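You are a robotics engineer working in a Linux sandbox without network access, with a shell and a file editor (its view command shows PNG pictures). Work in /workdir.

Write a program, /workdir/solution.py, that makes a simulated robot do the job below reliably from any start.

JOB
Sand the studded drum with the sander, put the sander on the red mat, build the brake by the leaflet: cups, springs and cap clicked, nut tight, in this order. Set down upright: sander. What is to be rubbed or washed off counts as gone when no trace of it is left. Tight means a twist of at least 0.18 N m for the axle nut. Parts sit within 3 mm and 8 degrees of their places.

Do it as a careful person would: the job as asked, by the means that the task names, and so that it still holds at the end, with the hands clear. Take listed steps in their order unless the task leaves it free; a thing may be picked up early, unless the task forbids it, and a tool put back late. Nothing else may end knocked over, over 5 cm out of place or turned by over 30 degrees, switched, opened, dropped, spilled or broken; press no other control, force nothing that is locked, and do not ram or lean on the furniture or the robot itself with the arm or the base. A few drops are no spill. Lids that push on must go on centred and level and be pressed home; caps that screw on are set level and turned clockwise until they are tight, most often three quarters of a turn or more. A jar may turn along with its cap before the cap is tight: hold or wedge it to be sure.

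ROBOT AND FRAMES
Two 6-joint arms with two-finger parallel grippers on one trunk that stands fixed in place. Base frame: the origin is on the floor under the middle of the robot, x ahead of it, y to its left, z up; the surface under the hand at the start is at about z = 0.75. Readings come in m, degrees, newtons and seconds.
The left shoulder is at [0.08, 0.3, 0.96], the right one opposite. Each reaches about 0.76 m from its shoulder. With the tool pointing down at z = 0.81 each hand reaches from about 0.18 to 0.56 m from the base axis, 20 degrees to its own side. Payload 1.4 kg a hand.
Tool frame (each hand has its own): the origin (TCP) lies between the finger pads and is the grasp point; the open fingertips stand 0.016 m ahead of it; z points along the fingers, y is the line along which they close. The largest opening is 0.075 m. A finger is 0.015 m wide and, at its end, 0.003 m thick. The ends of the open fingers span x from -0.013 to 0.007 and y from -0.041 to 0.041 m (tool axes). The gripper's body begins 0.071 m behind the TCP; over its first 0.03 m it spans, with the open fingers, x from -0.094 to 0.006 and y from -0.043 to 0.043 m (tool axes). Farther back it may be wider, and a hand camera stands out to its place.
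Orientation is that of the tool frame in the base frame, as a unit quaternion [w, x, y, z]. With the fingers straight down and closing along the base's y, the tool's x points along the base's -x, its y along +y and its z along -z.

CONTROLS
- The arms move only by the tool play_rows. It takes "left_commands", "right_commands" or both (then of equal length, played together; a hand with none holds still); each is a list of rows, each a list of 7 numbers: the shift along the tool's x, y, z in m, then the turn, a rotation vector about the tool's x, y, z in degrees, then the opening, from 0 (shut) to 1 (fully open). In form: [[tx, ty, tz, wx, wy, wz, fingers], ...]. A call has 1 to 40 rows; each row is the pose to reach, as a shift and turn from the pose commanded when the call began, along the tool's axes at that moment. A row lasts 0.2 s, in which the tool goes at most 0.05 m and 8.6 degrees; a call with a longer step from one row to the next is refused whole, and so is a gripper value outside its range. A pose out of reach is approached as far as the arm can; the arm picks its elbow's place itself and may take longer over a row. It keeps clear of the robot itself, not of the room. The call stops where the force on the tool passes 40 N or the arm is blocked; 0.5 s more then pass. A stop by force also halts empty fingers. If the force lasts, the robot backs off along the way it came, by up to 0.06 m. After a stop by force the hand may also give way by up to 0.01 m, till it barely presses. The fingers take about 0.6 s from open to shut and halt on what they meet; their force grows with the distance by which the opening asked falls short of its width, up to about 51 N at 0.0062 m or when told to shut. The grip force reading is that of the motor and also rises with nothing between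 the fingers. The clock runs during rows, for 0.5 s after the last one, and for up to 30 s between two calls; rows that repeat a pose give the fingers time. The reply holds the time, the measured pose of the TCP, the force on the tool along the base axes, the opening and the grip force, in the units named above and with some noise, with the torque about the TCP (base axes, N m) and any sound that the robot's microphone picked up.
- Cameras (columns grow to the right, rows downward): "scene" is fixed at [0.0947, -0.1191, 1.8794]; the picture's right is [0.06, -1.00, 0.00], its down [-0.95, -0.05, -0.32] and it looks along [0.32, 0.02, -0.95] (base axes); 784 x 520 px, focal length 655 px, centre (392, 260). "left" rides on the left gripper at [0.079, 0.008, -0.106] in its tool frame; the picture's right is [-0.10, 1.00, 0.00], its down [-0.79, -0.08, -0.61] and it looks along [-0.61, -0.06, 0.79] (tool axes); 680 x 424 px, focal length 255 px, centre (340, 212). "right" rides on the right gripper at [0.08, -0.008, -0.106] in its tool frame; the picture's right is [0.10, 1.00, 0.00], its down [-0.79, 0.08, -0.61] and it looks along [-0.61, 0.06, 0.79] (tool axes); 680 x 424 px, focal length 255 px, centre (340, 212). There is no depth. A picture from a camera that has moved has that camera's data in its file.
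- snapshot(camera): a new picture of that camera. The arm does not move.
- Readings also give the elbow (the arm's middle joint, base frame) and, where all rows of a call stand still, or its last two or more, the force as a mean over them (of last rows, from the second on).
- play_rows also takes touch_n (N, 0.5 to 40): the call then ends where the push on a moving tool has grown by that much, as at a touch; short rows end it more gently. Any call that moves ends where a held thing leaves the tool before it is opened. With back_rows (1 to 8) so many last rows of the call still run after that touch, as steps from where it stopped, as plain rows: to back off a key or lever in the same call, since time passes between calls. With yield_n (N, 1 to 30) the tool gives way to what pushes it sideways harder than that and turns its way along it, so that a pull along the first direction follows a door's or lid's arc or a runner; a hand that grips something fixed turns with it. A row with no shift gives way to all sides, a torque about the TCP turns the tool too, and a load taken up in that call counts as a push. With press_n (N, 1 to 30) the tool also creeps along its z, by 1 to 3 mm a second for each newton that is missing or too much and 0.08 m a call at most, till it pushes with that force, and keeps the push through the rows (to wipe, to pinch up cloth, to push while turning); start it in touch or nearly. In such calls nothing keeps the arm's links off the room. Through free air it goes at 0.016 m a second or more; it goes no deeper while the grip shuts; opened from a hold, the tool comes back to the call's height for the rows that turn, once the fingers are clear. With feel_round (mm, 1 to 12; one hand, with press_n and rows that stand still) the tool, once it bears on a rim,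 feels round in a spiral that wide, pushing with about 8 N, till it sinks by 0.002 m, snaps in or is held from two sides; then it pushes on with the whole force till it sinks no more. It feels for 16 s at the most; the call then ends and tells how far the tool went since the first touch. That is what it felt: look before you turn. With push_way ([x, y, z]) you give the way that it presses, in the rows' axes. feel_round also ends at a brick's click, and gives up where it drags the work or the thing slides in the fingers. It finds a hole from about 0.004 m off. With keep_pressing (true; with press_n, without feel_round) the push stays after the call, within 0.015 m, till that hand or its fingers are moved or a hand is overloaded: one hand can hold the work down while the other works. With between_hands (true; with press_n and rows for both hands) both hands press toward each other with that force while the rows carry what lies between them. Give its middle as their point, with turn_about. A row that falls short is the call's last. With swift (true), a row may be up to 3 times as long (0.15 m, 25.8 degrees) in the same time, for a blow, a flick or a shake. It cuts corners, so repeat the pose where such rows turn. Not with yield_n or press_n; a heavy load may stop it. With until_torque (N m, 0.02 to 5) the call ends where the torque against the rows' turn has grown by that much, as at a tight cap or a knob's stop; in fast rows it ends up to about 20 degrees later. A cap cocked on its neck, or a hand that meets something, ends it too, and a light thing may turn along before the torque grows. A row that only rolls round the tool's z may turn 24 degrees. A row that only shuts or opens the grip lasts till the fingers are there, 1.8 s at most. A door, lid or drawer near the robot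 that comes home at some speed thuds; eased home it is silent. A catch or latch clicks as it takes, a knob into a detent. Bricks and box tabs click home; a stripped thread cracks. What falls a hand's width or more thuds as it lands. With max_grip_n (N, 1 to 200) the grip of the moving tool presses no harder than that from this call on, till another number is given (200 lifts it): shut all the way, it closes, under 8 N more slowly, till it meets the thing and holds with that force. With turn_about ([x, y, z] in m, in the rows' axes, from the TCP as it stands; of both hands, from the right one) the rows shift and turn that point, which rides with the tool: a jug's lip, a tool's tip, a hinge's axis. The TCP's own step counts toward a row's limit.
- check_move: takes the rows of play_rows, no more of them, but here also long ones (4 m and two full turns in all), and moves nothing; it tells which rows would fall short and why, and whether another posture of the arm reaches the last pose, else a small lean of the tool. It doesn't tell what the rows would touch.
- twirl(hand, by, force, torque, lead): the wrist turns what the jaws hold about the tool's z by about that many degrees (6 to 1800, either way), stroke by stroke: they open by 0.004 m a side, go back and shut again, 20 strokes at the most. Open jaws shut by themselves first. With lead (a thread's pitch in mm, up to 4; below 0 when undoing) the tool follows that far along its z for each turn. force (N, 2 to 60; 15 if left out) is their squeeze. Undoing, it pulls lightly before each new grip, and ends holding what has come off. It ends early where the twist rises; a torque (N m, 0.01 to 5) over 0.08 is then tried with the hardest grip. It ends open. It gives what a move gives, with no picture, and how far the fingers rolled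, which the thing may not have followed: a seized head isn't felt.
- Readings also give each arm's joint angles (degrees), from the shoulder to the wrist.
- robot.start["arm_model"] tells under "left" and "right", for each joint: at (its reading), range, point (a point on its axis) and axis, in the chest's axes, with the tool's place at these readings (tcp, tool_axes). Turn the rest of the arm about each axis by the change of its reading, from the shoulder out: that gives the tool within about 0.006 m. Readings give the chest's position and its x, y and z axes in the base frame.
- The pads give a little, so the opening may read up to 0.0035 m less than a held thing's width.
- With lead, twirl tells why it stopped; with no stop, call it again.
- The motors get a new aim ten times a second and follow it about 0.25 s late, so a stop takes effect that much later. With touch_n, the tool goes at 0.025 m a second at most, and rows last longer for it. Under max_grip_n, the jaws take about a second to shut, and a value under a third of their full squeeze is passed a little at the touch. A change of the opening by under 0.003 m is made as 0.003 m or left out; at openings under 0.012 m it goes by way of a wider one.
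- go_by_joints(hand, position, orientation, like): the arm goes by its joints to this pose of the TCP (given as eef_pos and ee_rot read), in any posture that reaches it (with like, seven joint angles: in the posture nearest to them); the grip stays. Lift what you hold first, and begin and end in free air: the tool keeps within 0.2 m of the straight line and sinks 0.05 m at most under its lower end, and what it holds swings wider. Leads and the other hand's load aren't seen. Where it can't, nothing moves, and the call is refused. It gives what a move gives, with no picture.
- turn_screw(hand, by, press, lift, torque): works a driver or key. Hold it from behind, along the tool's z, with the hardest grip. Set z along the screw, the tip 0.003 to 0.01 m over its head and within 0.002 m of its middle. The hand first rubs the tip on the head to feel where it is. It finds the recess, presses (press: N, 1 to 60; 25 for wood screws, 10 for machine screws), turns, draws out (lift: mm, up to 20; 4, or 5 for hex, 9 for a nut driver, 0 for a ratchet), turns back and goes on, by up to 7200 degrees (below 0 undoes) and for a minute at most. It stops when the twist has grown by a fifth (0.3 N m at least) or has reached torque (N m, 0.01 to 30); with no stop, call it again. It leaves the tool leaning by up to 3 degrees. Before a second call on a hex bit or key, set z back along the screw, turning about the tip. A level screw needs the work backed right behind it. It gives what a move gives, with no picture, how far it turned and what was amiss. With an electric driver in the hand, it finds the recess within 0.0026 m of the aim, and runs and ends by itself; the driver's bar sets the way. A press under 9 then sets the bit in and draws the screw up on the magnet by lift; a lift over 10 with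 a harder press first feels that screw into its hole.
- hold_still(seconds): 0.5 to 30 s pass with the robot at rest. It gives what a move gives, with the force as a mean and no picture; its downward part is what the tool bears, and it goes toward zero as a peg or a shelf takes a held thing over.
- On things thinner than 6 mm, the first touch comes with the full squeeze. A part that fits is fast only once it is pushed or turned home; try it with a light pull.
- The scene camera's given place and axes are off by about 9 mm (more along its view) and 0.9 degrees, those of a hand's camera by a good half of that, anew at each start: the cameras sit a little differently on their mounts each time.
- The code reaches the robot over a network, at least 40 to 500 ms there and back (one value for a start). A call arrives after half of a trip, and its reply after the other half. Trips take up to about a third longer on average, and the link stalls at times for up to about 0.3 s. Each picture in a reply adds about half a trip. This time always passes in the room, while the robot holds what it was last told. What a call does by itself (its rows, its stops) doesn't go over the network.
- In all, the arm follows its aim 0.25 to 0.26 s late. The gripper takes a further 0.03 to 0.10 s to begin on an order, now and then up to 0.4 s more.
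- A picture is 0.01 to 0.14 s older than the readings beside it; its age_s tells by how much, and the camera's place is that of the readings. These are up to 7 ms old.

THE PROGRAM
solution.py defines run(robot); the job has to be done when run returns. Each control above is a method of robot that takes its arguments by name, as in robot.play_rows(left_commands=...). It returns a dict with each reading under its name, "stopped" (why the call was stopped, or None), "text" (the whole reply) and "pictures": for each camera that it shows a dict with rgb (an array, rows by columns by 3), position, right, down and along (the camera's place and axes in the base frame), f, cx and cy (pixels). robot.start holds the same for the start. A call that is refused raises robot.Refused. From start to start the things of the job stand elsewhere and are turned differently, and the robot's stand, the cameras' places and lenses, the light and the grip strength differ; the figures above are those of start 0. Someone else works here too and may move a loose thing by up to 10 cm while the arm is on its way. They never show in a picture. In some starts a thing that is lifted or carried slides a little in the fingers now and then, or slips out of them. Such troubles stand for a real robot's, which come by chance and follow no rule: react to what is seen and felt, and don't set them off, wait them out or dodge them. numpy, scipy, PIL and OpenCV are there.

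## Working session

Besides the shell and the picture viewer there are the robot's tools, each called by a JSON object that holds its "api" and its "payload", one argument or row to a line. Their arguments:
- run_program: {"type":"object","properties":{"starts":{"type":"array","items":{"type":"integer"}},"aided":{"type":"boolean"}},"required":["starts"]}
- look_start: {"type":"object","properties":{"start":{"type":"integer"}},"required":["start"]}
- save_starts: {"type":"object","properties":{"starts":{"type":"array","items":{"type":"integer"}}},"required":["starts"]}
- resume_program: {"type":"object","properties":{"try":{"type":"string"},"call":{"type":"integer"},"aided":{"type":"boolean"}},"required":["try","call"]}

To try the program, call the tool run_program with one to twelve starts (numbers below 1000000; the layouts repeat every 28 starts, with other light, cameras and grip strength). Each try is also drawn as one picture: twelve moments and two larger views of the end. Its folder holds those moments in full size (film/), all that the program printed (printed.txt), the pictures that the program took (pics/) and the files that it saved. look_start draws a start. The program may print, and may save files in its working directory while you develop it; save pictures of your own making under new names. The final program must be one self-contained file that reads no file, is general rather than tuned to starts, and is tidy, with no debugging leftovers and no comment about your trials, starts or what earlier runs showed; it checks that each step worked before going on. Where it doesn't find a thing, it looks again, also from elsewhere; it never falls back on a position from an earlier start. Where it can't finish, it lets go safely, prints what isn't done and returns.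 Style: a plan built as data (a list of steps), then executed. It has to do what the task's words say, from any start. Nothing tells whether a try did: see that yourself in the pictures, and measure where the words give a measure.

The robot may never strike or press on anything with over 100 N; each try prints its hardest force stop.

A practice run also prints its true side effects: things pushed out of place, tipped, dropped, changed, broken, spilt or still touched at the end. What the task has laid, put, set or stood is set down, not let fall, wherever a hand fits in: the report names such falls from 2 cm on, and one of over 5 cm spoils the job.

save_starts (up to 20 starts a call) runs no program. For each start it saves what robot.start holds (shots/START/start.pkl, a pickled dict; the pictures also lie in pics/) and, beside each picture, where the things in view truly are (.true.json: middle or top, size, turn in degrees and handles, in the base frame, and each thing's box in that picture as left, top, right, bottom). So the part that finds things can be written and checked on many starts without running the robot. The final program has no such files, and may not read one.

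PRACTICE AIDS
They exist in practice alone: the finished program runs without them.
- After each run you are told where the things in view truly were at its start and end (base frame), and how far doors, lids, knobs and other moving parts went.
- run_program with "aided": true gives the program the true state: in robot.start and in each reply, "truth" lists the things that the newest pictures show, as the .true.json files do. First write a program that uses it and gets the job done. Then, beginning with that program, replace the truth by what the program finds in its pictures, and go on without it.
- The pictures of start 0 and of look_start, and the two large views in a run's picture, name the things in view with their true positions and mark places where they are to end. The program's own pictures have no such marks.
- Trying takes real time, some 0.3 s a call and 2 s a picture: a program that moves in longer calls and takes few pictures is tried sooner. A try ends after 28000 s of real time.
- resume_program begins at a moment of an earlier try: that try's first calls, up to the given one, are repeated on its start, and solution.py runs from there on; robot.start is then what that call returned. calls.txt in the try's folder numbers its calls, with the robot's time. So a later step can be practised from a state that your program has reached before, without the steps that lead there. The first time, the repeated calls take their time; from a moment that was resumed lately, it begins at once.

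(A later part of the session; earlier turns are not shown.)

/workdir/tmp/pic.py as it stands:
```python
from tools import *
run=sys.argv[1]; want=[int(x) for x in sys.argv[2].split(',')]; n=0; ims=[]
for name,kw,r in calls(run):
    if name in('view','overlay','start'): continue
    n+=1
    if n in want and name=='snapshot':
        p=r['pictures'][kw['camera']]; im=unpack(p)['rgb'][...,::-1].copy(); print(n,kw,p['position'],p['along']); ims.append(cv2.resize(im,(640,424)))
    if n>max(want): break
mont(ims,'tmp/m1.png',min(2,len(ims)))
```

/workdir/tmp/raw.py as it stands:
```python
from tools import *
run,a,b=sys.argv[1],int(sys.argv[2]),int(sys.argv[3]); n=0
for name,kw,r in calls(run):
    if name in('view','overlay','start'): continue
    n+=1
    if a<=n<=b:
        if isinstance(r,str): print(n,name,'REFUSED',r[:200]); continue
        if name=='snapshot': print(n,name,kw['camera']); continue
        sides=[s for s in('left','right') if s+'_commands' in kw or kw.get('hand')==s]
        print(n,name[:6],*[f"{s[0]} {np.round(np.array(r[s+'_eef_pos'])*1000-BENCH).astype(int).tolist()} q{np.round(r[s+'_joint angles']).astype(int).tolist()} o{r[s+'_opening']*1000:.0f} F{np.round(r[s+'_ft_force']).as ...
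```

```bash
cd /workdir; cat src/q_survey.py src/h_room.py
```

```text
# ---------------------------------------------------------------------------------------------
# The survey: the plate is found, the hands are measured against it, and then all else is sought.
# ---------------------------------------------------------------------------------------------

SIGHT_LINE = unit([-0.25, 0.0, 1.0])   # from a hand's camera, clear of the fingers
AHEAD, WORK_AREA = box(200, 1000, -500, 600), box(-320, 360, -500, 520)
SURVEY_SPOTS = ((-170, 320), (30, 300), (220, 300), (100, 110), (-170, 110), (-160, -110), (40, -240), (-160, -340))
WANTED = (DRUM, MAT, SANDER, RIGHT_SHOE, LEFT_SHOE, CAP, BEARING, BEARING, SPACER, WASHER, SPRING, SPRING, NUT, CUP, CUP, CYLINDER)
JUST_FOUND = np.array([6, 6, 0.3, 0.05, 0.05, 3])
LEAST_MERITS = (1.6, 1.55, 1.45, 1.3)   # of a find, round by round


def outlooks(cell, hand, point, facing=None):
    """Ever new poses from which a hand's camera has a point in clear view, rather from where it is facing; each with its cost."""
    yaw, pitch, swing, distance = np.mgrid[-45:46:15, -15:56:10, -20:21:20, 170:531:30].reshape(4, -1)
    poses = rz(heading(point - shoulder(hand.side)) + yaw) @ ry(180 - pitch) @ rx(swing)
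    poses[:, :3, 3] = point - apply(poses, [hand.mount[:3, 3]])[:, 0] - distance[:, None] * (poses[:, :3, :3] @ SIGHT_LINE)
    room = cell.room(hand)
    joints = room.joints(poses)
    costs = strain(joints) + np.abs(distance - 230) / 50 + np.abs(pitch - 10) / 40 + np.where(poses[:, 2, 3] > 135, 0, np.inf)
    if facing is not None:
        costs += np.degrees(np.arccos(-poses[:, :3, :3] @ SIGHT_LINE @ facing)) / 6
    near = point + unit(apply(poses, [hand.mount[:3, 3]])[:, 0] - point)[:, None] * np.arange(45, 130, 12)[:, None]
    costs[costs < np.inf] += 3 * (1 - room.gap(near[costs < np.inf]) / 20)   # for what stands in the line of sight
    while costs.min() < np.inf:
        k = costs.argmin()
        if room.free(poses[k:k + 1], FULL_OPENING)[0] >= WAY_MARGIN:
            yield costs[k], poses[k]
            costs += 4 * np.exp(-np.nansum(np.square(joints - joints[k]), axis=1) / 30 ** 2)
        costs[k] = np.inf


def next_view(outlook):
    for _, pose in outlook:
        return pose
    raise Failed("there is no clear view")


def view_from(cell, camera, doubt=0.5):
    picture = camera.snapshot()
    if cell.plate:
        cell.look(camera, cell.marks, 0, picture)
    held = [apply(hand.held.pose, hand.held.kind.shape.faces) for hand in cell.hands if hand.held]
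    return View(picture, camera.eye, np.concatenate([cell.hiders(camera), camera.fingers, *held]), doubt)


def views_of(cell, spots, ranks):
    """Views of some spots on the bench, from the outlooks of some ranks of the better hand, and a view of it all."""
    shots, views = [], []
    for spot, rank in itertools.product(spots, ranks):
        options = [(*option, hand) for hand in cell.hands for option in itertools.islice(outlooks(cell, hand, spot), rank, rank + 1)]
        shots += sorted(options, key=lambda option: option[0])[:1]
    for _, pose, hand in sorted(shots, key=lambda shot: (shot[2].parked, shot[2].side)):
        with contextlib.suppress(NoWay):
            cell.travel(hand, pose, None if hand.held else FULL_OPENING)
            views.append(view_from(cell, hand))
    cell.park_all()
    return views + [view_from(cell, cell.watcher)]


def seek(cell, wanted, spots):
    """Finds a thing for each of some kinds: first at some spots, then all over the bench and from other sides."""
    wanted, views = list(wanted), []
    for attempt, least in enumerate(LEAST_MERITS):
        views += views_of(cell, spots, [attempt])
        search, spots = Search(cell.plate.pose, WORK_AREA, views, cell.things), []
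        for kind in list(wanted):
            merit, like, pose = search.find(SHOES if kind in SHOES else [kind], 4 + attempt)
            pose = pose @ rz(0 if like is kind else 180)
            LOG("seek", attempt, kind.name, f"{merit:.2f}", apply(inv(cell.plate.pose), pose[:3, 3]), search.last)
            if merit > least:
                search.note(kind, pose)
                cell.add(kind, pose, doubt_of(kind))
                wanted.remove(kind)
            else:
                spots += [apply(pose, kind.middle)] if kind is not LEAFLET else survey_spots(cell)[4:6]
        if not wanted:
            return
        if attempt and LEAFLET not in wanted:
            spots += survey_spots(cell)
    raise Failed(f"the {wanted[0].name} is nowhere to be seen")


def doubt_of(kind):
    """About a thing that has just been found where it lies flat."""
    return JUST_FOUND + (kind is SPRING or kind in TIPPED) * np.array([0, 0, 0.3, 3, 3, 0])


def find_again(cell, thing):
    """Finds a thing that has been moved or has fallen; it may lie on its side, or on top of others."""
    place, name = apply(thing.pose, thing.kind.middle) * [1, 1, 0], thing.kind.name
    on_plate = np.linalg.norm((place - cell.plate.pose[:3, 3])[:2]) < 100
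    kinds = [kind for kind in dict.fromkeys(WANTED + TIPPED) if kind.name == name]
    others = [other for other in cell.things if other is not thing]
    thing.put(shift(*place) @ lying(thing.kind, 0), JUST_FOUND)
    views, spots = views_of(cell, [place + SHOE_WEB * on_plate * UP], [0, 1]), []
    for attempt, least in enumerate(LEAST_MERITS):
        if attempt:
            views += views_of(cell, spots, [attempt + 1])
        merit, kind, pose = Search(cell.plate.pose, WORK_AREA, views, others).find(kinds, 4 + attempt)
        doubt, middle = doubt_of(kind), apply(pose, kind.middle)
        LOG("again", attempt, name, kind in TIPPED, f"{merit:.2f}", middle)
        spots = [middle] + survey_spots(cell) * (attempt == 1)
        if thing.kind not in (DRUM, MAT) and (merit < least or cell.room(cell.hands[0], [thing]).gap(apply(pose, kind.points)) < 10):
            perched = Rummage(place if merit < least else middle, views, others, name).find(kinds, 4 + attempt)
            LOG("perched", perched[1] in TIPPED, f"{perched[0]:.2f}", pose_step(perched[2]))
            spots += [apply(perched[2], kind.middle)]
            if perched[0] > merit + 0.08:
                (merit, kind, pose), doubt = perched, ASTRAY
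        if merit > least:
            thing.kind = kind
            return thing.put(pose, doubt)
    raise Hopeless(f"the {name} is nowhere to be seen")


def survey_spots(cell):
    return [apply(cell.plate.pose, [*spot, 0]) for spot in SURVEY_SPOTS]


def find_fingers(cell, hand):
    """The fingers in a hand's picture show where its camera sits."""
    belief, picture = cell.belief, hand.snapshot()
    ways = np.eye(len(belief.mean))[belief.blocks[hand.side, "mount"]][:3]
    fits = [belief.fit(picture, hand.camera, hand.sights, hand.body, 0, (8, *SPREADS), step @ ways)
            for step in itertools.product((-6, 0, 6), (-6, 0, 6), (-12, 0, 12))]
    belief.accept(max(fits, key=lambda fit: sum(fit.scores) - fit.surprise / 30))


def find_plate(cell):
    """Finds the plate with cameras that are not yet measured."""
    views = [view_from(cell, cell.watcher, 1.0)]
    for hand in cell.hands:
        hand.forget()
        find_fingers(cell, hand)
        hand.go(shift(z=max(185 - hand.pose[2, 3], 0)) @ hand.pose @ ry(-15))
        hand.sync()
    for yaw in (-15, 10, -40):
        for hand in cell.hands:
            side = SIDES[hand.side]
            cell.move(hand, tool_pose([330, side * 200, 235], side * yaw, 15))
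            views.append(view_from(cell, hand, 4.0))
            cell.park(hand)
        views.append(view_from(cell, cell.watcher, 1.0))
        search = Search(np.eye(4), AHEAD, views)
        merit, _, pose = search.find([PLATE], 8)
        LOG("plate", merit, pose_step(pose), search.last)
        if merit > 1.1:
            return cell.add(PLATE, shift(*pose[:2, 3]), [15, 15, 0.7, 0.01, 0.01, 6])
    raise Failed("the backing plate is nowhere to be seen")


def turn_plate(cell, hand, picture):
    """Turns the plate's pose to where its pins fit a picture best."""
    base = shift(*cell.plate.base[:2, 3])

    def merit(yaw):
        cell.plate.base = base @ rz(yaw)
        return cell.belief.fit(picture, hand.camera, [cell.plate.sight], hand.solid, 60, (12, 8, *SPREADS)).scores[0]

    cell.plate.base = base @ rz(max(range(-60, 61, 10), key=merit))


def measure_hand(cell, hand, first):
    """Looks at the plate from several sides, which shows the arm's and the camera's errors."""
    good = 0
    for _, pose in itertools.islice(outlooks(cell, hand, apply(cell.plate.pose, [0, 0, 60])), 12):
        with contextlib.suppress(NoWay):
            cell.travel(hand, pose)
            picture = hand.snapshot()
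            if first and not good:
                turn_plate(cell, hand, picture)
            good += cell.look(hand, [cell.plate], 60 if good < 3 else 10, picture, 0.53, (12, 8, *SPREADS))
        if good == 5:
            hand.measured = True
            return
    raise Failed(f"the {hand.side} hand cannot make out the backing plate")


def nearer_hand(cell, thing):
    return min(cell.hands, key=lambda hand: distance_from(hand, thing))


def tell_shoes_apart(cell):
    """The shoes are mirror images with much the same outline; a close look at each shows which is which."""
    shoes = [cell.the(kind) for kind in SHOES]
    views = views_of(cell, [apply(shoe.pose, shoe.kind.middle) for shoe in shoes], [0])
    search = Search(cell.plate.pose, WORK_AREA, views, [thing for thing in cell.things if thing not in shoes])
    ways = [[(*search.tried(kind, shoe.pose @ rz(0 if kind is shoe.kind else 180)), kind) for shoe, kind in zip(shoes, kinds)]
            for kinds in (SHOES, SHOES[::-1])]
    LOG("shoes", [[round(float(f[0]), 2) for f in way] for way in ways])
    for shoe, (_, pose, kind) in zip(shoes, max(ways, key=lambda way: way[0][0] + way[1][0])):
        shoe.kind = kind
        shoe.put(pose, JUST_FOUND)


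def survey(cell):
    cell.things, cell.plate, cell.lost = [], None, set()
    cell.plate = find_plate(cell)
    nearer = nearer_hand(cell, cell.plate)
    measure_hand(cell, nearer, True)
    measure_hand(cell, cell.other(nearer), False)
    cell.park_all()
    cell.look(cell.watcher, [cell.plate], 24)
    for kind, pose in FIXTURES.items():
        cell.add(kind, cell.plate.pose @ pose, RESTING)
    seek(cell, [LEAFLET], apply(cell.plate.pose, [(30, 120, 60), (30, -120, 60)]))
    seek(cell, WANTED, survey_spots(cell))
    tell_shoes_apart(cell)
# ---------------------------------------------------------------------------------------------
# Room: what stands in the arms' way, and ways round it.
# ---------------------------------------------------------------------------------------------


def cloud(faces, spacing=3.0):
    """Points all over some triangles."""
    counts = np.ceil(np.linalg.norm(faces - np.roll(faces, 1, 1), axis=2).max(1) / spacing + 1e-6).astype(int)
    points = []
    for n in np.unique(counts):
        shares = np.array([(i, j, n - i - j) for i in range(n + 1) for j in range(n + 1 - i)]) / n
        points.append((shares @ faces[counts == n]).reshape(-1, 3))
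    points = np.concatenate(points)
    return points[np.unique(np.round(points / spacing * 1.2).astype(int), axis=0, return_index=True)[1]]


FINGER_CLOUDS = {s: np.r_[cloud(shape.faces[shape.faces[..., 2].min(1) > -4], 2.2), cloud(shape.faces, 7)]
                 for s, shape in FINGERS.items()}
FINGER_CORNERS = np.unique(FINGERS[1].faces.reshape(-1, 3), axis=0)
HAND_BALLS = np.array([(x, y, -86, 15) for x in np.linspace(-81, -7, 6) for y in np.linspace(-30, 30, 5)]
                      + [(x, y, -62, 9) for x in np.linspace(-72, -3, 6) for y in (-25, 25)]
                      + [(-44, y, z, 38) for y, z in ((-12, -115), (12, -115), (0, -140), (0, -166))]
                      + [(x, 0, -114, 14) for x in (10, 30, 50)] + [(84, y, -112, 24) for y in (-8, 8)], float)
ALL_ROUND = unit(cloud(prism(box(-1, 1, -1, 1), -1, 1, GREY).faces, 0.6))
ARM_RADIUS, WAY_MARGIN = 42.0, 18.0
PLATFORM = np.array([168.0, 132.0])   # x of the front edge and z of the top of the robot's own stand


def finger_points(opening):
    return np.concatenate([points + [0, s * opening / 2, 0] for s, points in FINGER_CLOUDS.items()])


def finger_height(poses, opening):
    """How high the fingers' lowest point is over the bench."""
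    up = poses[..., 2, :3].copy()
    up[..., 1] = -np.abs(up[..., 1])
    return (up @ FINGER_CORNERS.T).min(-1) + up[..., 1] * opening / 2 + poses[..., 2, 3]


def way_back(pose):
    """The way back from a pose of the tool: as upright as the jaws allow."""
    closing = pose[..., :3, 1]
    return unit(UP - closing * closing[..., 2:])


def backed(pose, distance):
    moved = pose.copy()
    moved[..., :3, 3] += way_back(pose) * distance
    return moved


def strain(joints):
    """The cost of a posture: near the arm's full stretch, near a joint's end, or far twisted."""
    room = np.minimum(joints - JOINT_RANGE[0], JOINT_RANGE[1] - joints)
    ends = (np.clip(1 - room / [20, 20, 35, 20, 20, 15], 0, 1) ** 2).sum(-1) * 3
    return np.nan_to_num(ends + np.abs(joints[..., 4] - 90) / 90 + np.abs(joints[..., 5]) / 150, nan=np.inf, posinf=np.inf)


class Room:
    """The obstacles for one hand, as points; load: points of what it holds, in the tool's frame."""

    def __init__(self, hand, points, load=np.zeros((0, 3))):
        self.side, self.load, self.shunned = hand.side, load, hand.shunned
        self.unfoot, self.error = inv(hand.foot(hand.belief.mean)), hand.error(hand.belief.mean)
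        self.tree = cKDTree(points, balanced_tree=False, compact_nodes=True)

    def gap(self, points, radii=0.0, far=20.0):
        bound = far + np.max(radii)
        distances = self.tree.query(points, eps=0.05, distance_upper_bound=bound)[0]
        return (distances.clip(0, bound) - radii).min(-1, initial=far)

    def joints(self, poses):
        """The joint angles for poses; NaN where the arm cannot take them or the hand meets the robot or the bench."""
        joints = inverse(self.side, self.unfoot @ poses)
        both = np.stack([joints, joints - self.error])
        fits = np.asarray(((both > JOINT_RANGE[0] + 2) & (both < JOINT_RANGE[1] - 2)).all((0, -1)))
        centres, radii = apply(poses[fits], HAND_BALLS[:, :3]), HAND_BALLS[:, 3]
        stand = np.linalg.norm(np.maximum(centres[..., ::2] - PLATFORM, 0), axis=-1)
        foot = np.linalg.norm(np.maximum(centres - shoulder(self.side), [-np.inf, -np.inf, 0]), axis=-1) - 108
        fits[fits] = (np.minimum.reduce([stand, foot, centres[..., 2] + 8]) - radii).min(-1) > 3
        return np.where(fits[..., None], joints, np.nan)

    def arm_gap(self, poses, joints):
        elbow, wrist, swing = (link[..., :3, 3] for link in link_poses(self.side, joints)[2:5])
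        centres = np.concatenate([np.linspace(elbow, wrist, 8), np.linspace(wrist, swing, 3)[1:]])
        return np.minimum(self.gap(np.moveaxis(centres, 0, -2), ARM_RADIUS),
                          self.gap(apply(poses, HAND_BALLS[:, :3]), HAND_BALLS[:, 3]))

    def free(self, poses, opening):
        """The least free space round the arm, the fingers and the load, for each of some poses."""
        joints = self.joints(poses)
        points = apply(poses, np.r_[finger_points(opening)[::3], self.load])
        gaps = np.minimum.reduce([self.arm_gap(poses, np.nan_to_num(joints)), self.gap(points), points[..., 2].min(-1)])
        return np.where(np.isnan(joints).any(-1), -100.0, gaps)

    def bounds(self, poses, opening, rise=0.0):
        """What speaks against the tool's being at poses, and some way above them, as far as the arm and the bench go."""
        height = finger_height(poses, opening)
        costs, open_ones = np.full(height.shape, np.inf), (height > -0.6) & (poses[..., 2, 2] < -0.1)
        costs[open_ones] = strain(self.joints(poses[open_ones])) + np.clip(1 - height[open_ones] / 1.5, 0, None) / 2
        open_ones = costs < np.inf
        costs[open_ones] += np.where(np.isnan(self.joints(backed(poses[open_ones], 25))).any(-1), np.inf, 0)
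        if rise:
            costs[open_ones] = np.maximum(costs[open_ones], strain(self.joints(shift(z=rise) @ poses[open_ones])))
        return costs

    def crowding(self, pose, opening):
        """What speaks against a pose, and the way to it, for the things around."""
        arm = self.arm_gap(pose, self.joints(pose))
        if arm < 3:
            return np.inf
        fingers = self.gap(apply(np.stack([pose, backed(pose, 10)]), finger_points(opening)), far=6).min()
        likeness = sum(np.exp(-np.square(pose_step(inv(other) @ pose) / [30, 30, 30, 15, 15, 15]).sum()) for other in self.shunned)
        return np.inf if fingers < 1.4 else 2 * max(1 - arm / 15, 0) + 2 * max(1 - fingers / 5, 0) + 2 * likeness

    def raised(self, pose, height, opening=None):
        """The pose at no less than a height, moved aside as far as the arm and, given an opening, the room need."""
        asides = np.r_[[[0, 0]], *(ring(radius, 8) for radius in (15, 35, 60, 100, 140))]
        outward = rz(heading(pose[:3, 3] - shoulder(self.side)))
        poses = np.repeat(pose[None], len(asides), 0)
        poses[:, :3, 3] += apply(outward, np.c_[asides, np.full(len(asides), max(height - pose[2, 3], 0))])
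        costs = np.linalg.norm(asides, axis=1) + np.where(np.isnan(self.joints(poses)).any(1), np.inf, 0)
        near = np.argsort(costs, kind="stable")[:17]
        if opening is not None and costs[near[0]] < np.inf:
            costs[near] -= 4 * self.free(poses[near], opening)
        return poses[near[costs[near].argmin()]] if costs[near[0]] < np.inf else pose

    def clear_of(self, pose, distance):
        """The pose drawn back from a grasp by a distance, or by as much of it as the arm can."""
        poses = np.array([backed(pose, share * distance) for share in (1, 0.85, 0.7, 0.5, 0.3, 0)])
        return poses[np.isnan(self.joints(poses)).any(1).argmin()]

    def stretch(self, first, second):
        """Poses between two, evenly spread in the joints."""
        ends = inverse(self.side, self.unfoot @ np.stack([first, second]))
        if np.isnan(ends).any():
            return second[None]
        count = int(max(row_count(first, second, 20), np.abs(ends[1] - ends[0]).max() / 5)) + 1
        return inv(self.unfoot) @ forward(self.side, np.linspace(*ends, count + 1)[1:])

    def way(self, start, goal, opening):
        """Poses that lead to a goal, as low as the room allows; None if there is no way."""
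        ends = np.stack([start, goal])
        spaces = self.free(ends, opening)
        if spaces[1] < -5:
            return None
        best, least = None, -15.0
        for height in [None, *np.arange(ends[:, 2, 3].min() + 25, 380, 25)]:
            stops = [start, goal] if height is None else [start, *(self.raised(end, height, opening) for end in ends), goal]
            poses = np.concatenate([self.stretch(*pair) for pair in itertools.pairwise(stops)])
            distances = np.linalg.norm(poses[:, None, :3, 3] - ends[:, :3, 3], axis=2)
            needed = np.where(spaces > -100, spaces - 3 + 0.25 * distances, np.where(distances < 30, -100, WAY_MARGIN))
            gaps = self.free(poses, opening)
            spare = (gaps - needed.min(1).clip(None, WAY_MARGIN)).min()
            if spare >= 0:
                return poses
            if spare > least + 1 and gaps.min() > min(spaces.min() - 2, 3):
                best, least = poses, spare
        LOG("NARROW", least, spaces)
        return best
```

```bash
cd /workdir; tmp/lg 078_119 445 500 "" 200; python tmp/ov.py 078_start119 458,460 "cols=2,size=640"; ls runs/078_start119/pics | sed -n 1,400p | grep -E "^4[5-9]"
```

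```text
[447] look r plate:0.51/387 spring:0.81/128 f0.80 s2.9 
[447] saved before 10 447
[447] STEP 10 slide the inner bearing down the spindle t 863.6 cpu 124.7
[447] route bearing 5.1 97 l1@[598 180 0]:3.3 l1@[381 258 0]:0.3 r9@[381 258 0]:0.1 r9@[543 71 70]:-0.0
[448] moved r 35 0.5 4.8
[449] moved l 28 0.6 3.7
[450] look l bearing:0.84/192 f0.79 s1.5 
[452] look l bearing:0.83/187 f0.64 s8.7 BAD
[452] look l bearing:0.84/187 f0.64 s1.0 
[462] FAILED slide the inner bearing down the spindle something is in the way at the bearing fit:3111 insert:3056 fetch:1864 take:1777 grip:1714 close_on:1702
[464] route bearing 8.2 102 l1@[598 177 0]:6.3 l1@[381 258 0]:0.3 r9@[381 258 0]:0.1 r9@[543 71 70]:-0.0
[465] moved l 2 0.7 1.9
[466] look l bearing:0.84/192 f0.81 s4.8 
[468] look l bearing:0.84/185 f0.72 s5.9 BAD
[468] look l bearing:0.84/181 f0.73 s0.8 
[478] FAILED slide the inner bearing down the spindle something is in the way at the bearing fit:3111 insert:3056 fetch:1864 take:1777 grip:1714 close_on:1702
[480] route bearing 10.2 102 l1@[598 176 0]:8.4 l1@[381 258 0]:0.3 r9@[381 258 0]:0.1 r9@[543 71 70]:-0.0
[481] moved l 2 0.3 3.5
[482] look l bearing:0.84/189 f0.81 s4.6 
[484] look l bearing:0.84/183 f0.72 s3.3 
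[494] FAILED slide the inner bearing down the spindle something is in the way at the bearing fit:3111 insert:3056 fetch:1864 take:1777 grip:1714 close_on:1702
[496] route bearing 12.2 102 l1@[598 176 0]:10.3 l1@[381 258 0]:0.3 r9@[381 258 0]:0.1 r9@[543 71 70]:-0.0
[497] moved l 2 0.6 2.8
[498] look l bearing:0.84/190 f0.81 s3.2 
[500] look l bearing:0.84/187 f0.69 s1.5 
453_right.json
453_right.png
455_right.json
455_right.png
460_right.json
460_right.png
477_right.json
477_right.png
494_right.json
494_right.png
497_left.json
497_left.png
499_left.json
499_left.pngTraceback (most recent call last):
  File "/workdir/tmp/ov.py", line 19, in <module>
    ov(run,[int(x) for x in sys.argv[2].split(',')] if len(sys.argv)>2 else None,**eval('dict('+(sys.argv[3] if len(sys.argv)>3 else '')+')'))
    ~~^^^^^^^^^^^^^^^^^^^^^^^^^^^^^^^^^^^^^^^^^^^^^^^^^^^^^^^^^^^^^^^^^^^^^^^^^^^^^^^^^^^^^^^^^^^^^^^^^^^^^^^^^^^^^^^^^^^^^^^^^^^^^^^^^^^^^^^^
  File "/workdir/tmp/ov.py", line 16, in ov
    mont(ims,out,min(cols,len(ims)))
    ~~~~^^^^^^^^^^^^^^^^^^^^^^^^^^^^
  File "/workdir/tmp/mont.py", line 5, in mont
    h=max(i.shape[0] for i in ims);w=max(i.shape[1] for i in ims)
ValueError: max() iterable argument is empty
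```

```bash
cd /workdir; python tmp/ov.py 078_start119 450,452,468 "cols=2,size=640"; python tmp/raw.py 078_start119 452 463
```

```text
452 snapshot left
453 play_r l [601, 187, 61] q[-1, 62, 0, 60, 48, 58, 110] o55 F[-3, 4, 7]  
454 play_r l [601, 187, 61] q[-1, 62, 0, 60, 48, 58, 110] o55 F[-4, 4, 8]  
455 play_r l [601, 187, 61] q[-1, 62, 0, 61, 47, 58, 111] o55 F[0, 5, 8]  
456 play_r l [601, 188, 59] q[-2, 63, 0, 61, 46, 56, 111] o55 F[-7, 5, 12]  
457 play_r l [601, 188, 58] q[-2, 63, 0, 61, 47, 55, 110] o55 F[-5, 7, 13]  
458 play_r l [601, 188, 58] q[-2, 63, 0, 61, 46, 55, 110] o55 F[-4, 8, 14]  
459 play_r l [601, 187, 58] q[-2, 64, 0, 60, 47, 55, 110] o55 F[-9, 8, 14]  
460 play_r l [601, 187, 58] q[-2, 64, 0, 60, 47, 55, 110] o55 F[-5, 10, 15]  
461 play_r l [601, 187, 58] q[-2, 64, 0, 60, 47, 55, 110] o55 F[-5, 11, 16]  
462 play_r l [601, 187, 58] q[-2, 63, 0, 61, 46, 54, 110] o55 F[-2, 8, 16]  
463 play_r l [601, 188, 61] q[-2, 63, 0, 61, 46, 53, 110] o54 F[-2, 1, 4]  
```

View /workdir/tmp/m1.png

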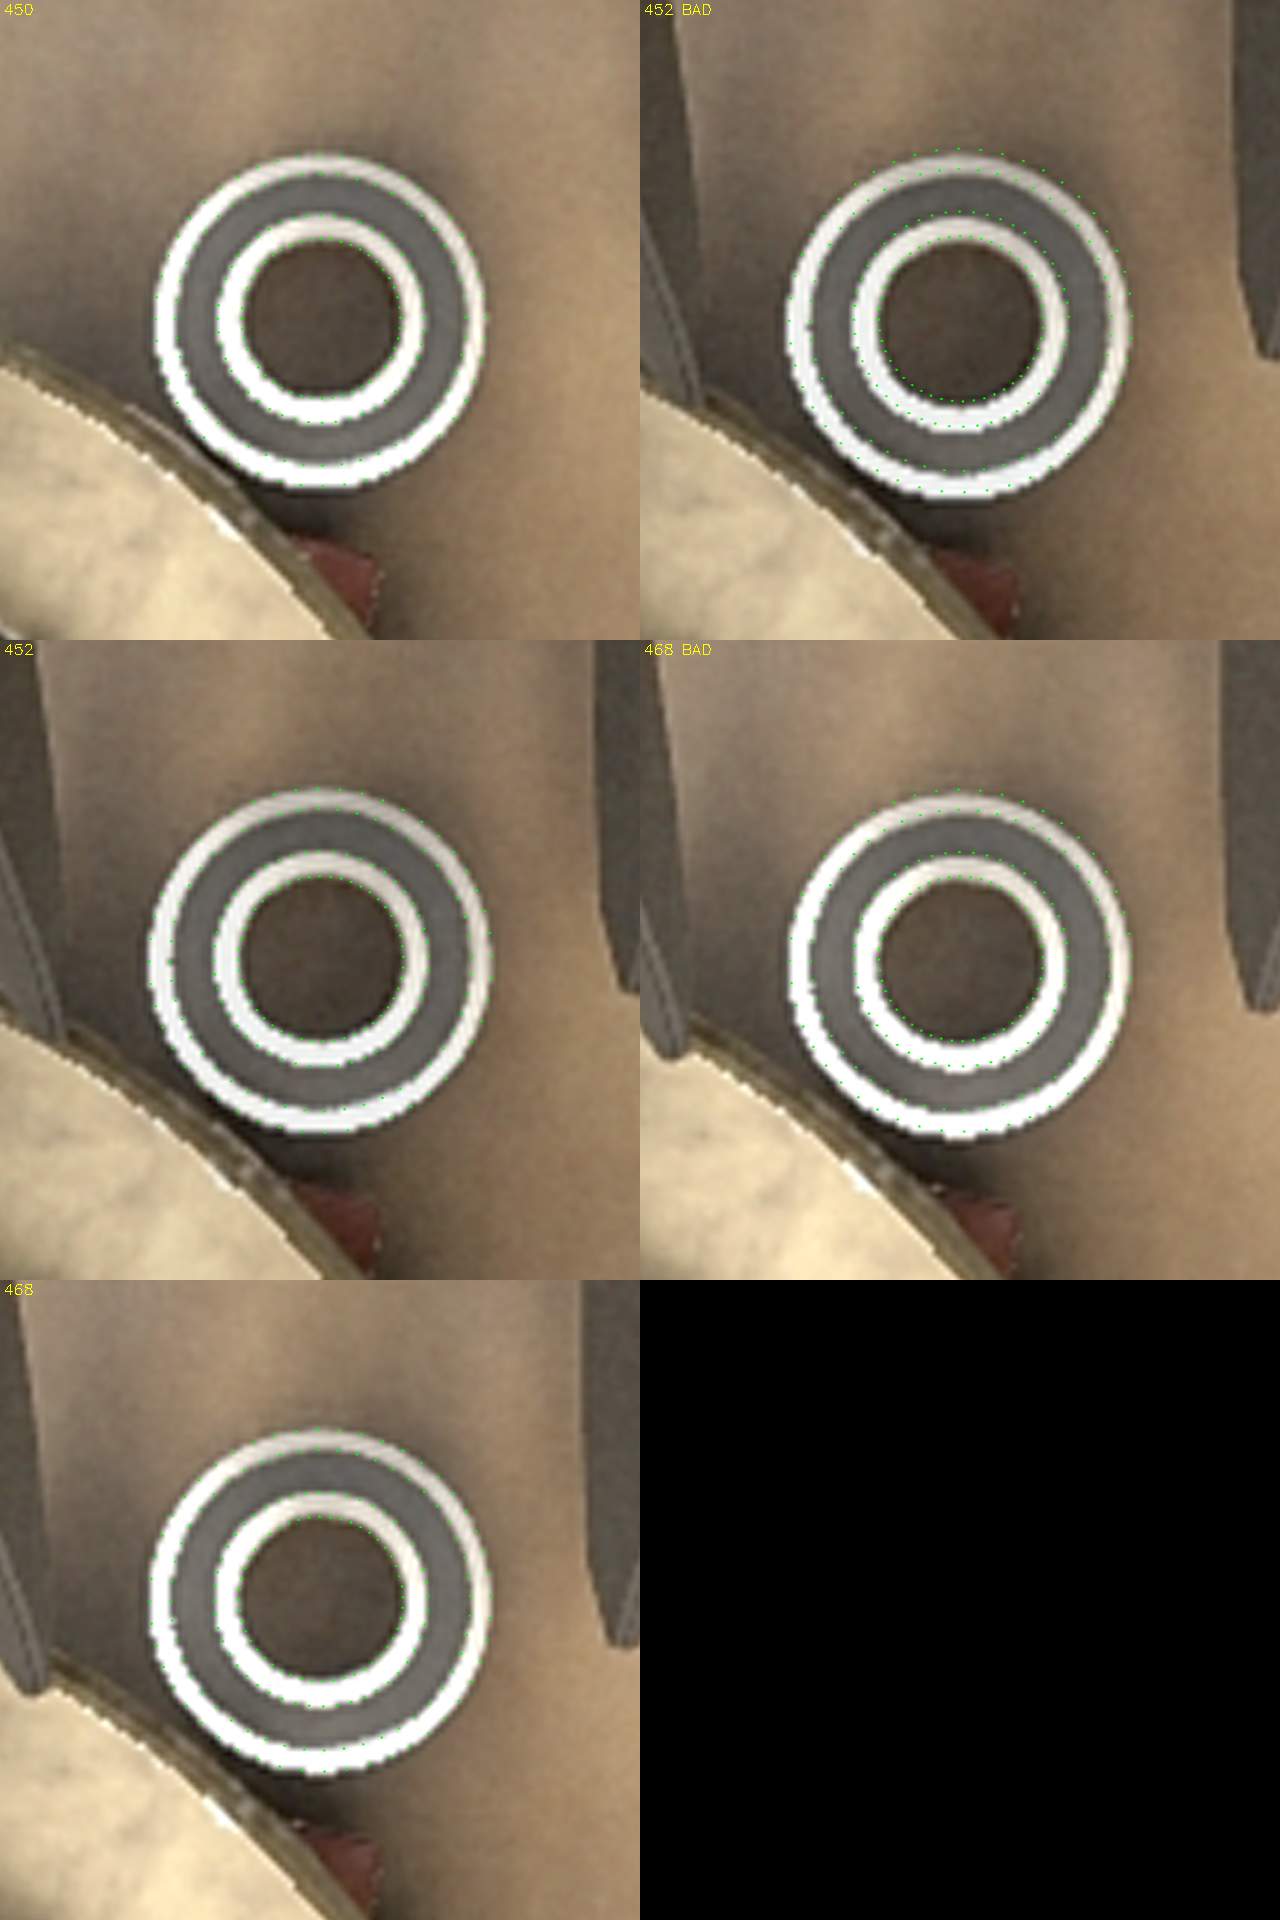

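```bash
cd /workdir; tmp/lg 078_116 1118 1171 "" 200; python tmp/ov.py 078_start116 1125,1127 "cols=2,size=500"
```

```text
[1118] turn 37 20.9 36.3 3.3 2.8 141.8
[1119] turn 37 20.9 45.3 3.3 2.8 141.8
[1123] look l drum:0.62/261 nut:0.54/73 f0.80 s5.2 
[1123] saved before 17 1123
[1123] STEP 17 click the cap on t 1834.1 cpu 146.7
[1123] route cap 2.4 2 l10@[764 373 0]:2.3 l10@[592 118 133]:0.0
[1124] moved l 21 0.9 10.8
[1125] look l cap:0.68/166 f0.82 s1.5 
[1127] look l cap:0.37/154 f0.82 s2.2 BAD
[1127] look l cap:0.37/154 f0.82 s0.6 BAD
[1127] FAILED click the cap on the cap is not where it should be fit:3111 insert:3056 fetch:1864 take:1777 grip:1714 close_on:1697 look:1690
[1130] moved l 7 1.7 12.3
[1131] look l drum:0.00/0 f0.81 s0.8 
[1132] moved l 12 0.2 3.4
[1133] look l drum:0.00/0 f0.80 s0.5 
[1134] moved l 25 0.4 1.8
[1135] look s drum:0.68/297 f0.68 s1.3 
[1135] again 0 cap False 1.22 [760.6 372.5 15.2]
[1135] perched False 1.23 [763.3 367.5 0.9 -0.6 -0.5 0.8]
[1136] moved l 23 0.4 5.8
[1137] look l drum:0.00/0 f0.81 s0.5 
[1138] moved l 9 0.3 2.5
[1139] look l drum:0.51/70 f0.81 s1.3 
[1140] moved l 23 0.6 3.3
[1141] look s drum:0.68/299 f0.68 s1.1 
[1141] again 1 cap False 1.21 [762.7 372.2 15.2]
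[1141] perched False 1.27 [763.8 369.3 0.9 -0.1 -0 1.5]
[1142] moved l 24 0.3 4.3
[1143] look l drum:0.00/0 f0.79 s0.5 
[1144] moved l 16 0.5 2.0
[1145] look l drum:0.00/0 f0.77 s0.6 
[1146] moved l 10 0.3 1.6
[1147] look l drum:0.53/208 f0.79 s2.1 
[1148] moved l 13 0.9 4.3
[1149] look l drum:0.00/0 f0.81 s0.4 
[1150] moved l 7 0.2 1.6
[1151] look l drum:0.58/248 f0.78 s2.5 
[1152] moved l 9 0.3 1.6
[1153] look l drum:0.00/0 f0.81 s0.6 
[1154] moved l 19 0.6 3.9
[1155] look l drum:0.00/0 f0.78 s0.5 
[1156] moved l 30 0.4 2.4
[1157] look l drum:0.00/0 f0.79 s0.4 
[1158] moved l 25 0.3 1.6
[1159] moved r 29 0.3 0.9
[1160] look r drum:0.53/194 f0.80 s2.7 
[1161] moved r 9 0.5 1.8
[1162] look r drum:0.65/15 f0.83 s0.6 
[1163] moved r 19 0.7 2.4
[1164] look s drum:0.68/300 f0.68 s0.9 
[1164] again 2 cap False 1.28 [762.3 372.8 15.2]
[1164] perched False 1.34 [763.8 369.3 0.9 -0.1 -0 1.5]
[1165] moved l 26 0.3 4.9
[1166] look l drum:0.00/0 f0.77 s0.4 
[1167] moved l 12 0.4 2.8
[1168] look l drum:0.00/1 f0.78 s0.4 
[1169] moved l 21 0.5 1.0
[1170] look s drum:0.68/300 f0.68 s0.9 
[1170] again 3 cap False 1.30 [764 370.4 15.3]
[1170] perched False 1.35 [763.8 369.3 0.9 -0.1 -0 1.5]
[1170] FAILED click the cap on the cap is nowhere to be seen find_again:2886
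[1170] END failed 17 the cap is nowhere to be seen
```

View /workdir/tmp/m1.png

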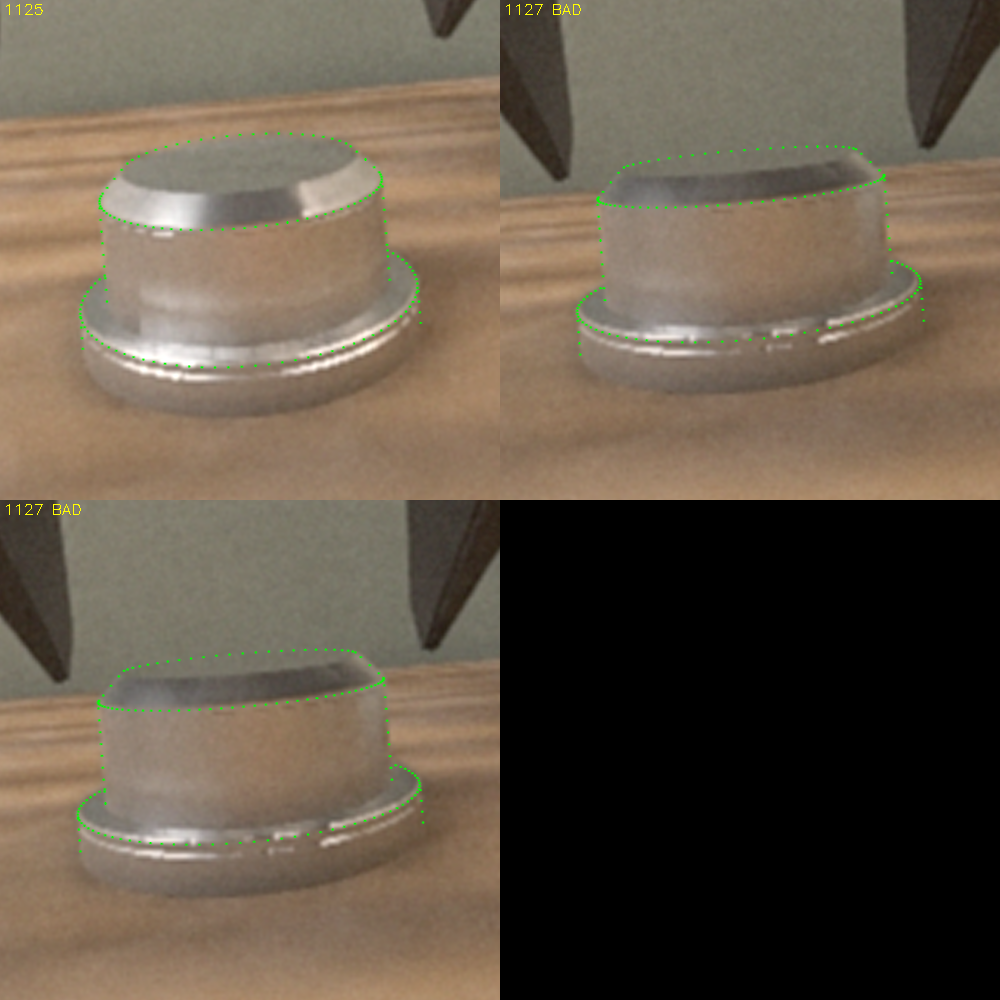

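```bash
cd /workdir; tmp/lg 078_124 125 214 "" 200 | grep -v moved; python tmp/raw.py 078_start124 150 170
```

```text
[126] rubbed None T[524,-179,48]/-7/0
[128] look r drum:0.61/355 f0.73 s2.2 
[128] tint [2,-2,-7,-4,1,-99,-99,11] [36,36,36,36,3,0,0,36]
[130] look r drum:0.65/151 f0.73 s2.0 
[130] tint [-99,-99,-99,-10,0,5,10,12] [0,0,0,36,36,36,36,4]
[130] saved before 2 130
[130] STEP 2 put the sander on the red mat t 183.9 cpu 50.0
[130] route sander 0.1 1 r1@[524 -237 136]:0.0 r1@[310 -270 5]:0.1
[131] FAILED put the sander on the red mat the sander is not where it should be put_sander_on_mat:3009 set_down:1811 travel:1425 move:1435 follow:975 play:919 check_hold:935
[139] look l plate:0.00/0 f0.82 s0.5 
[141] look l plate:0.00/0 f0.60 s0.7 
[143] look s plate:0.72/810 f0.72 s0.5 
[143] again 0 sander False 0.97 [252 -268.4 18.3]
[143] perched True 1.66 [258.7 -286.5 1.6 1.4 -5.7 -74 ]
[143] route sander 3.0 1 r2@[259 -287 2]:0.9 r2@[351 -155 0]:0.5 l10@[351 -155 0]:-0.1 l10@[333 310 17]:-0.1
[145] look r sander:0.69/133 f0.81 s1.9 
[147] look r sander:0.64/146 f0.82 s4.1 
[157] took sander right off [-1.3 3.2 1.5 -1.2 -0.5 -0.1] opening 59.3 [-0.2 0.3 13.9]
[159] slip? sander 0.28 0.39 [2.3 -0.7 -0.4 -3.8 5.6 -1.9] [0.8 0 -5.1 0.1 33.6 0.6]
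[159] look r sander:0.40/157 f0.75 s1.2 BAD
[159] look r sander:0.50/151 f0.73 s2.5 
[159] route sander 0.9 5 r1@[262 -301 15]:0.0 r1@[351 -155 17]:0.9
[161] slip? sander 0.65 0.66 [-3.4 -0 -12.7 0.8 47.4 1.6] [-3 -0.1 -13.9 0.9 48.3 1.6]
[161] look r sander:0.65/145 f0.66 s5.6 
[166] down [0.8 -1.5 -5 ] [-0.3 -1.6 3.4]
[170] look r sander:0.37/156 f0.63 s2.5 BAD
[170] look r sander:0.37/156 f0.63 s1.7 BAD
[170] FAILED put the sander on the red mat the sander is not where it should be stand_up:1889 set_down:1828
[174] look r plate:0.60/142 f0.71 s1.6 
[176] look r plate:0.52/67 f0.72 s1.6 
[178] look s plate:0.72/810 f0.72 s0.5 
[178] again 0 sander False 1.31 [348.7 -171.8 18.3]
[178] perched False 1.45 [350.9 -178 -1.9 -10.9 -1.9 -0.2]
[180] look r plate:0.51/63 f0.74 s1.0 
[182] look r plate:0.52/108 f0.72 s1.6 
[184] look s plate:0.72/810 f0.72 s0.5 
[184] again 1 sander False 1.27 [349.2 -171.3 18.2]
[184] perched False 1.27 [350.4 -174.6 -1.4 -4.7 -2 -1.1]
[186] look l plate:0.00/0 f0.75 s0.5 
[188] look l plate:0.00/0 f0.80 s0.4 
[190] look l plate:0.00/0 f0.82 s0.4 
[192] look l plate:0.70/698 f0.77 s1.6 
[194] look l plate:0.70/257 f0.73 s1.2 
[196] look l plate:0.71/484 f0.77 s1.1 
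[199] look r plate:0.64/797 f0.81 s2.3 
[201] look r plate:0.71/256 f0.79 s2.8 
[203] look r plate:0.55/446 f0.69 s1.9 
[205] look r plate:0.60/682 f0.81 s1.9 
[207] look s plate:0.72/810 f0.72 s0.4 
[207] again 2 sander False 1.20 [349.2 -171.3 18.3]
[207] perched False 1.26 [351.4 -175.2 -3.1 -5.9 9.9 177.6]
[209] look r plate:0.61/697 f0.80 s1.9 
[211] look r plate:0.66/798 f0.81 s1.9 
[213] look s plate:0.72/810 f0.72 s0.5 
[213] again 3 sander False 1.19 [349.2 -171.3 18.4]
[213] perched False 1.25 [351.4 -175.2 -3.1 -5.9 9.9 177.6]
[213] FAILED put the sander on the red mat the sander is nowhere to be seen find_again:2886
[213] END failed 2 the sander is nowhere to be seen
150 play_r r [263, -284, 21] q[9, 24, 0, 132, 32, 94, -6] o72 F[-2, -1, 4]  
151 play_r r [263, -285, 21] q[9, 24, 0, 132, 32, 94, -6] o71 F[2, 1, 10]  
152 play_r r [263, -285, 21] q[9, 24, 0, 132, 32, 94, -6] o71 F[0, 0, 9]  
153 play_r r [263, -284, 20] q[9, 24, 0, 132, 32, 94, -6] o71 F[2, 2, 10]  
154 play_r r [263, -284, 20] q[9, 24, 0, 132, 32, 94, -6] o71 F[2, 1, 10]  
155 play_r r [263, -285, 20] q[9, 24, 0, 132, 32, 94, -6] o71 F[2, 2, 12]  
156 play_r r [263, -284, 20] q[9, 24, 0, 132, 32, 94, -6] o71 F[1, 1, 14]  
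157 play_r r [264, -287, 20] q[9, 24, 0, 132, 32, 95, -6] o59 F[0, 0, 14]  
158 play_r r [276, -299, 50] q[6, 20, 0, 128, 40, 96, -8] o60 F[1, 1, -2]  
159 snapshot right
160 play_r r [351, -188, 51] q[-6, 34, 0, 126, 29, 48, 83] o59 F[0, 0, 0]  
161 snapshot right
162 play_r r [350, -188, 35] q[-4, 34, 0, 128, 25, 54, 87] o59 F[0, 1, -1]  
163 play_r r [354, -187, 37] q[-4, 34, 0, 127, 25, 54, 87] o59 F[0, 0, -1]  
164 play_r r [353, -186, 37] q[-4, 34, 0, 127, 25, 54, 87] o59 F[1, 0, -2]  
165 play_r r [353, -186, 38] q[-4, 34, 0, 127, 25, 54, 87] o59 F[0, -1, -1]  
166 play_r r [354, -188, 30] q[-4, 35, 0, 127, 23, 55, 87] o59 F[0, -2, 3]  
167 play_r r [355, -188, 30] q[-4, 35, 0, 127, 23, 55, 87] o59 F[-1, -1, 2]  
168 play_r r [354, -188, 29] q[-4, 35, 0, 127, 23, 55, 87] o71 F[0, 0, 0]  
169 play_r r [357, -187, 63] q[-4, 29, 0, 126, 30, 55, 87] o71 F[1, 0, -3]  
170 snapshot right
```

View /workdir/runs/078_start124/film.png

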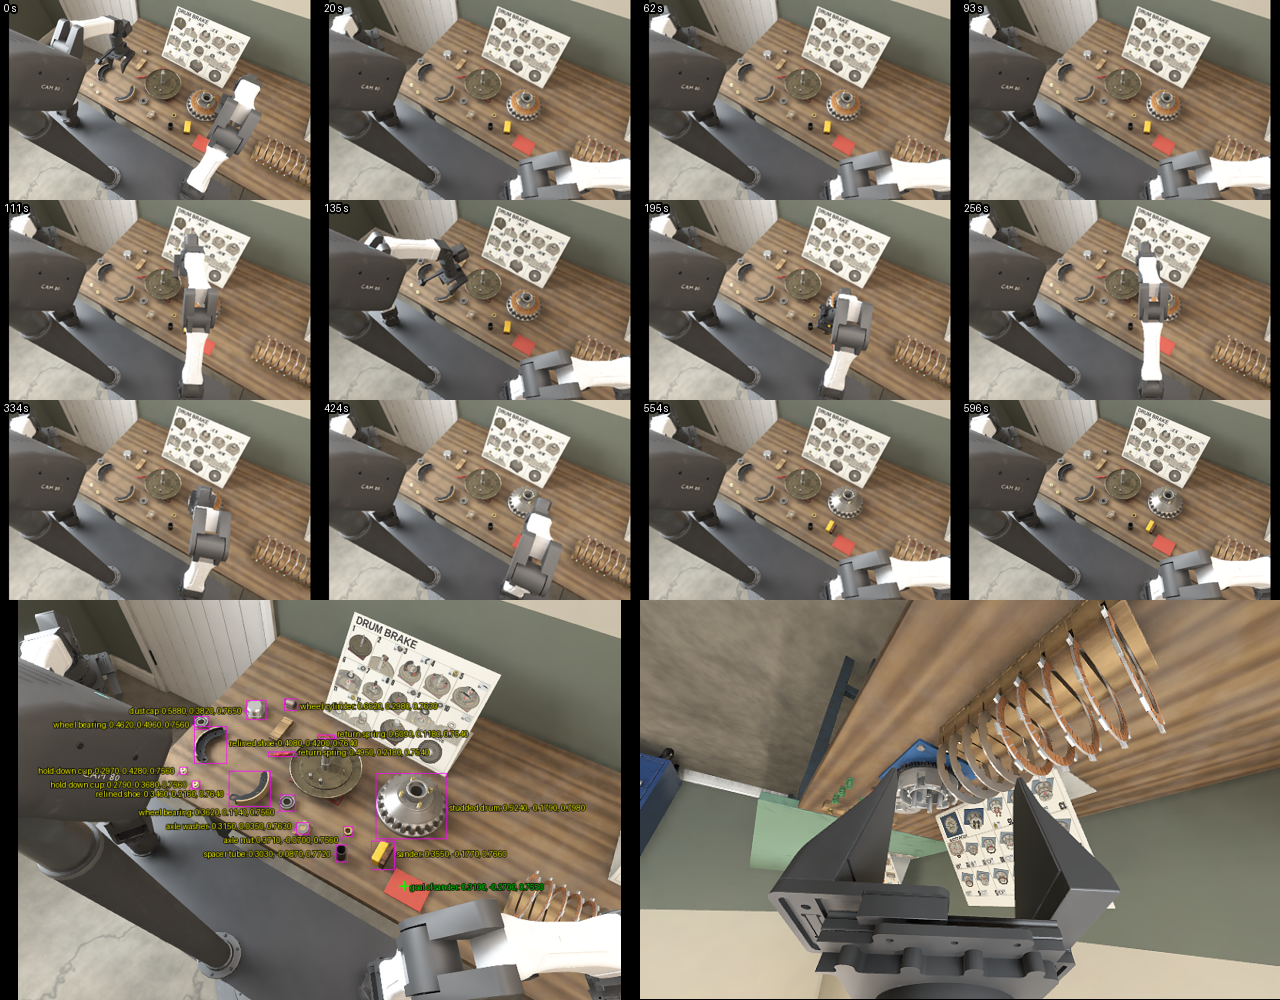

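```bash
cd /workdir; grep -n "SANDER_SHAPE" -A4 src/f_parts.py | head -20; python tmp/ov.py 078_start124 145,147,159,161,170 "cols=4,size=400"; cp tmp/m1.png tmp/m2.png; python tmp/pic.py 078_start124 141,174,176,180
```

```text
60:SANDER_SHAPE = (prism(box(-30, 30, -16, 16), 0, 15.1, BLACK, marks=(1, 1))
61-                + prism(box(-28.5, 28.5, -14, 14), 15.1, 36, YELLOW, marks=(2, 1)))
62-MAT_SHAPE = prism(box(-48, 48, -36, 36), 0, 5, RED, marks=(1, 1), spacing=3)
63-
64-RACK_SHAPE = joined(prism(box(-45, 45, -16, 16), 0, 10.7, CREAM),
141 {'camera': 'left'} [ 0.33 -0.07  0.95] [-0.17 -0.96 -0.23]
174 {'camera': 'right'} [ 0.28 -0.2   0.99] [ 0.61  0.29 -0.73]
176 {'camera': 'right'} [ 0.32 -0.25  1.  ] [ 0.22  0.63 -0.75]
180 {'camera': 'right'} [ 0.32 -0.24  0.99] [ 0.22  0.63 -0.74]
```

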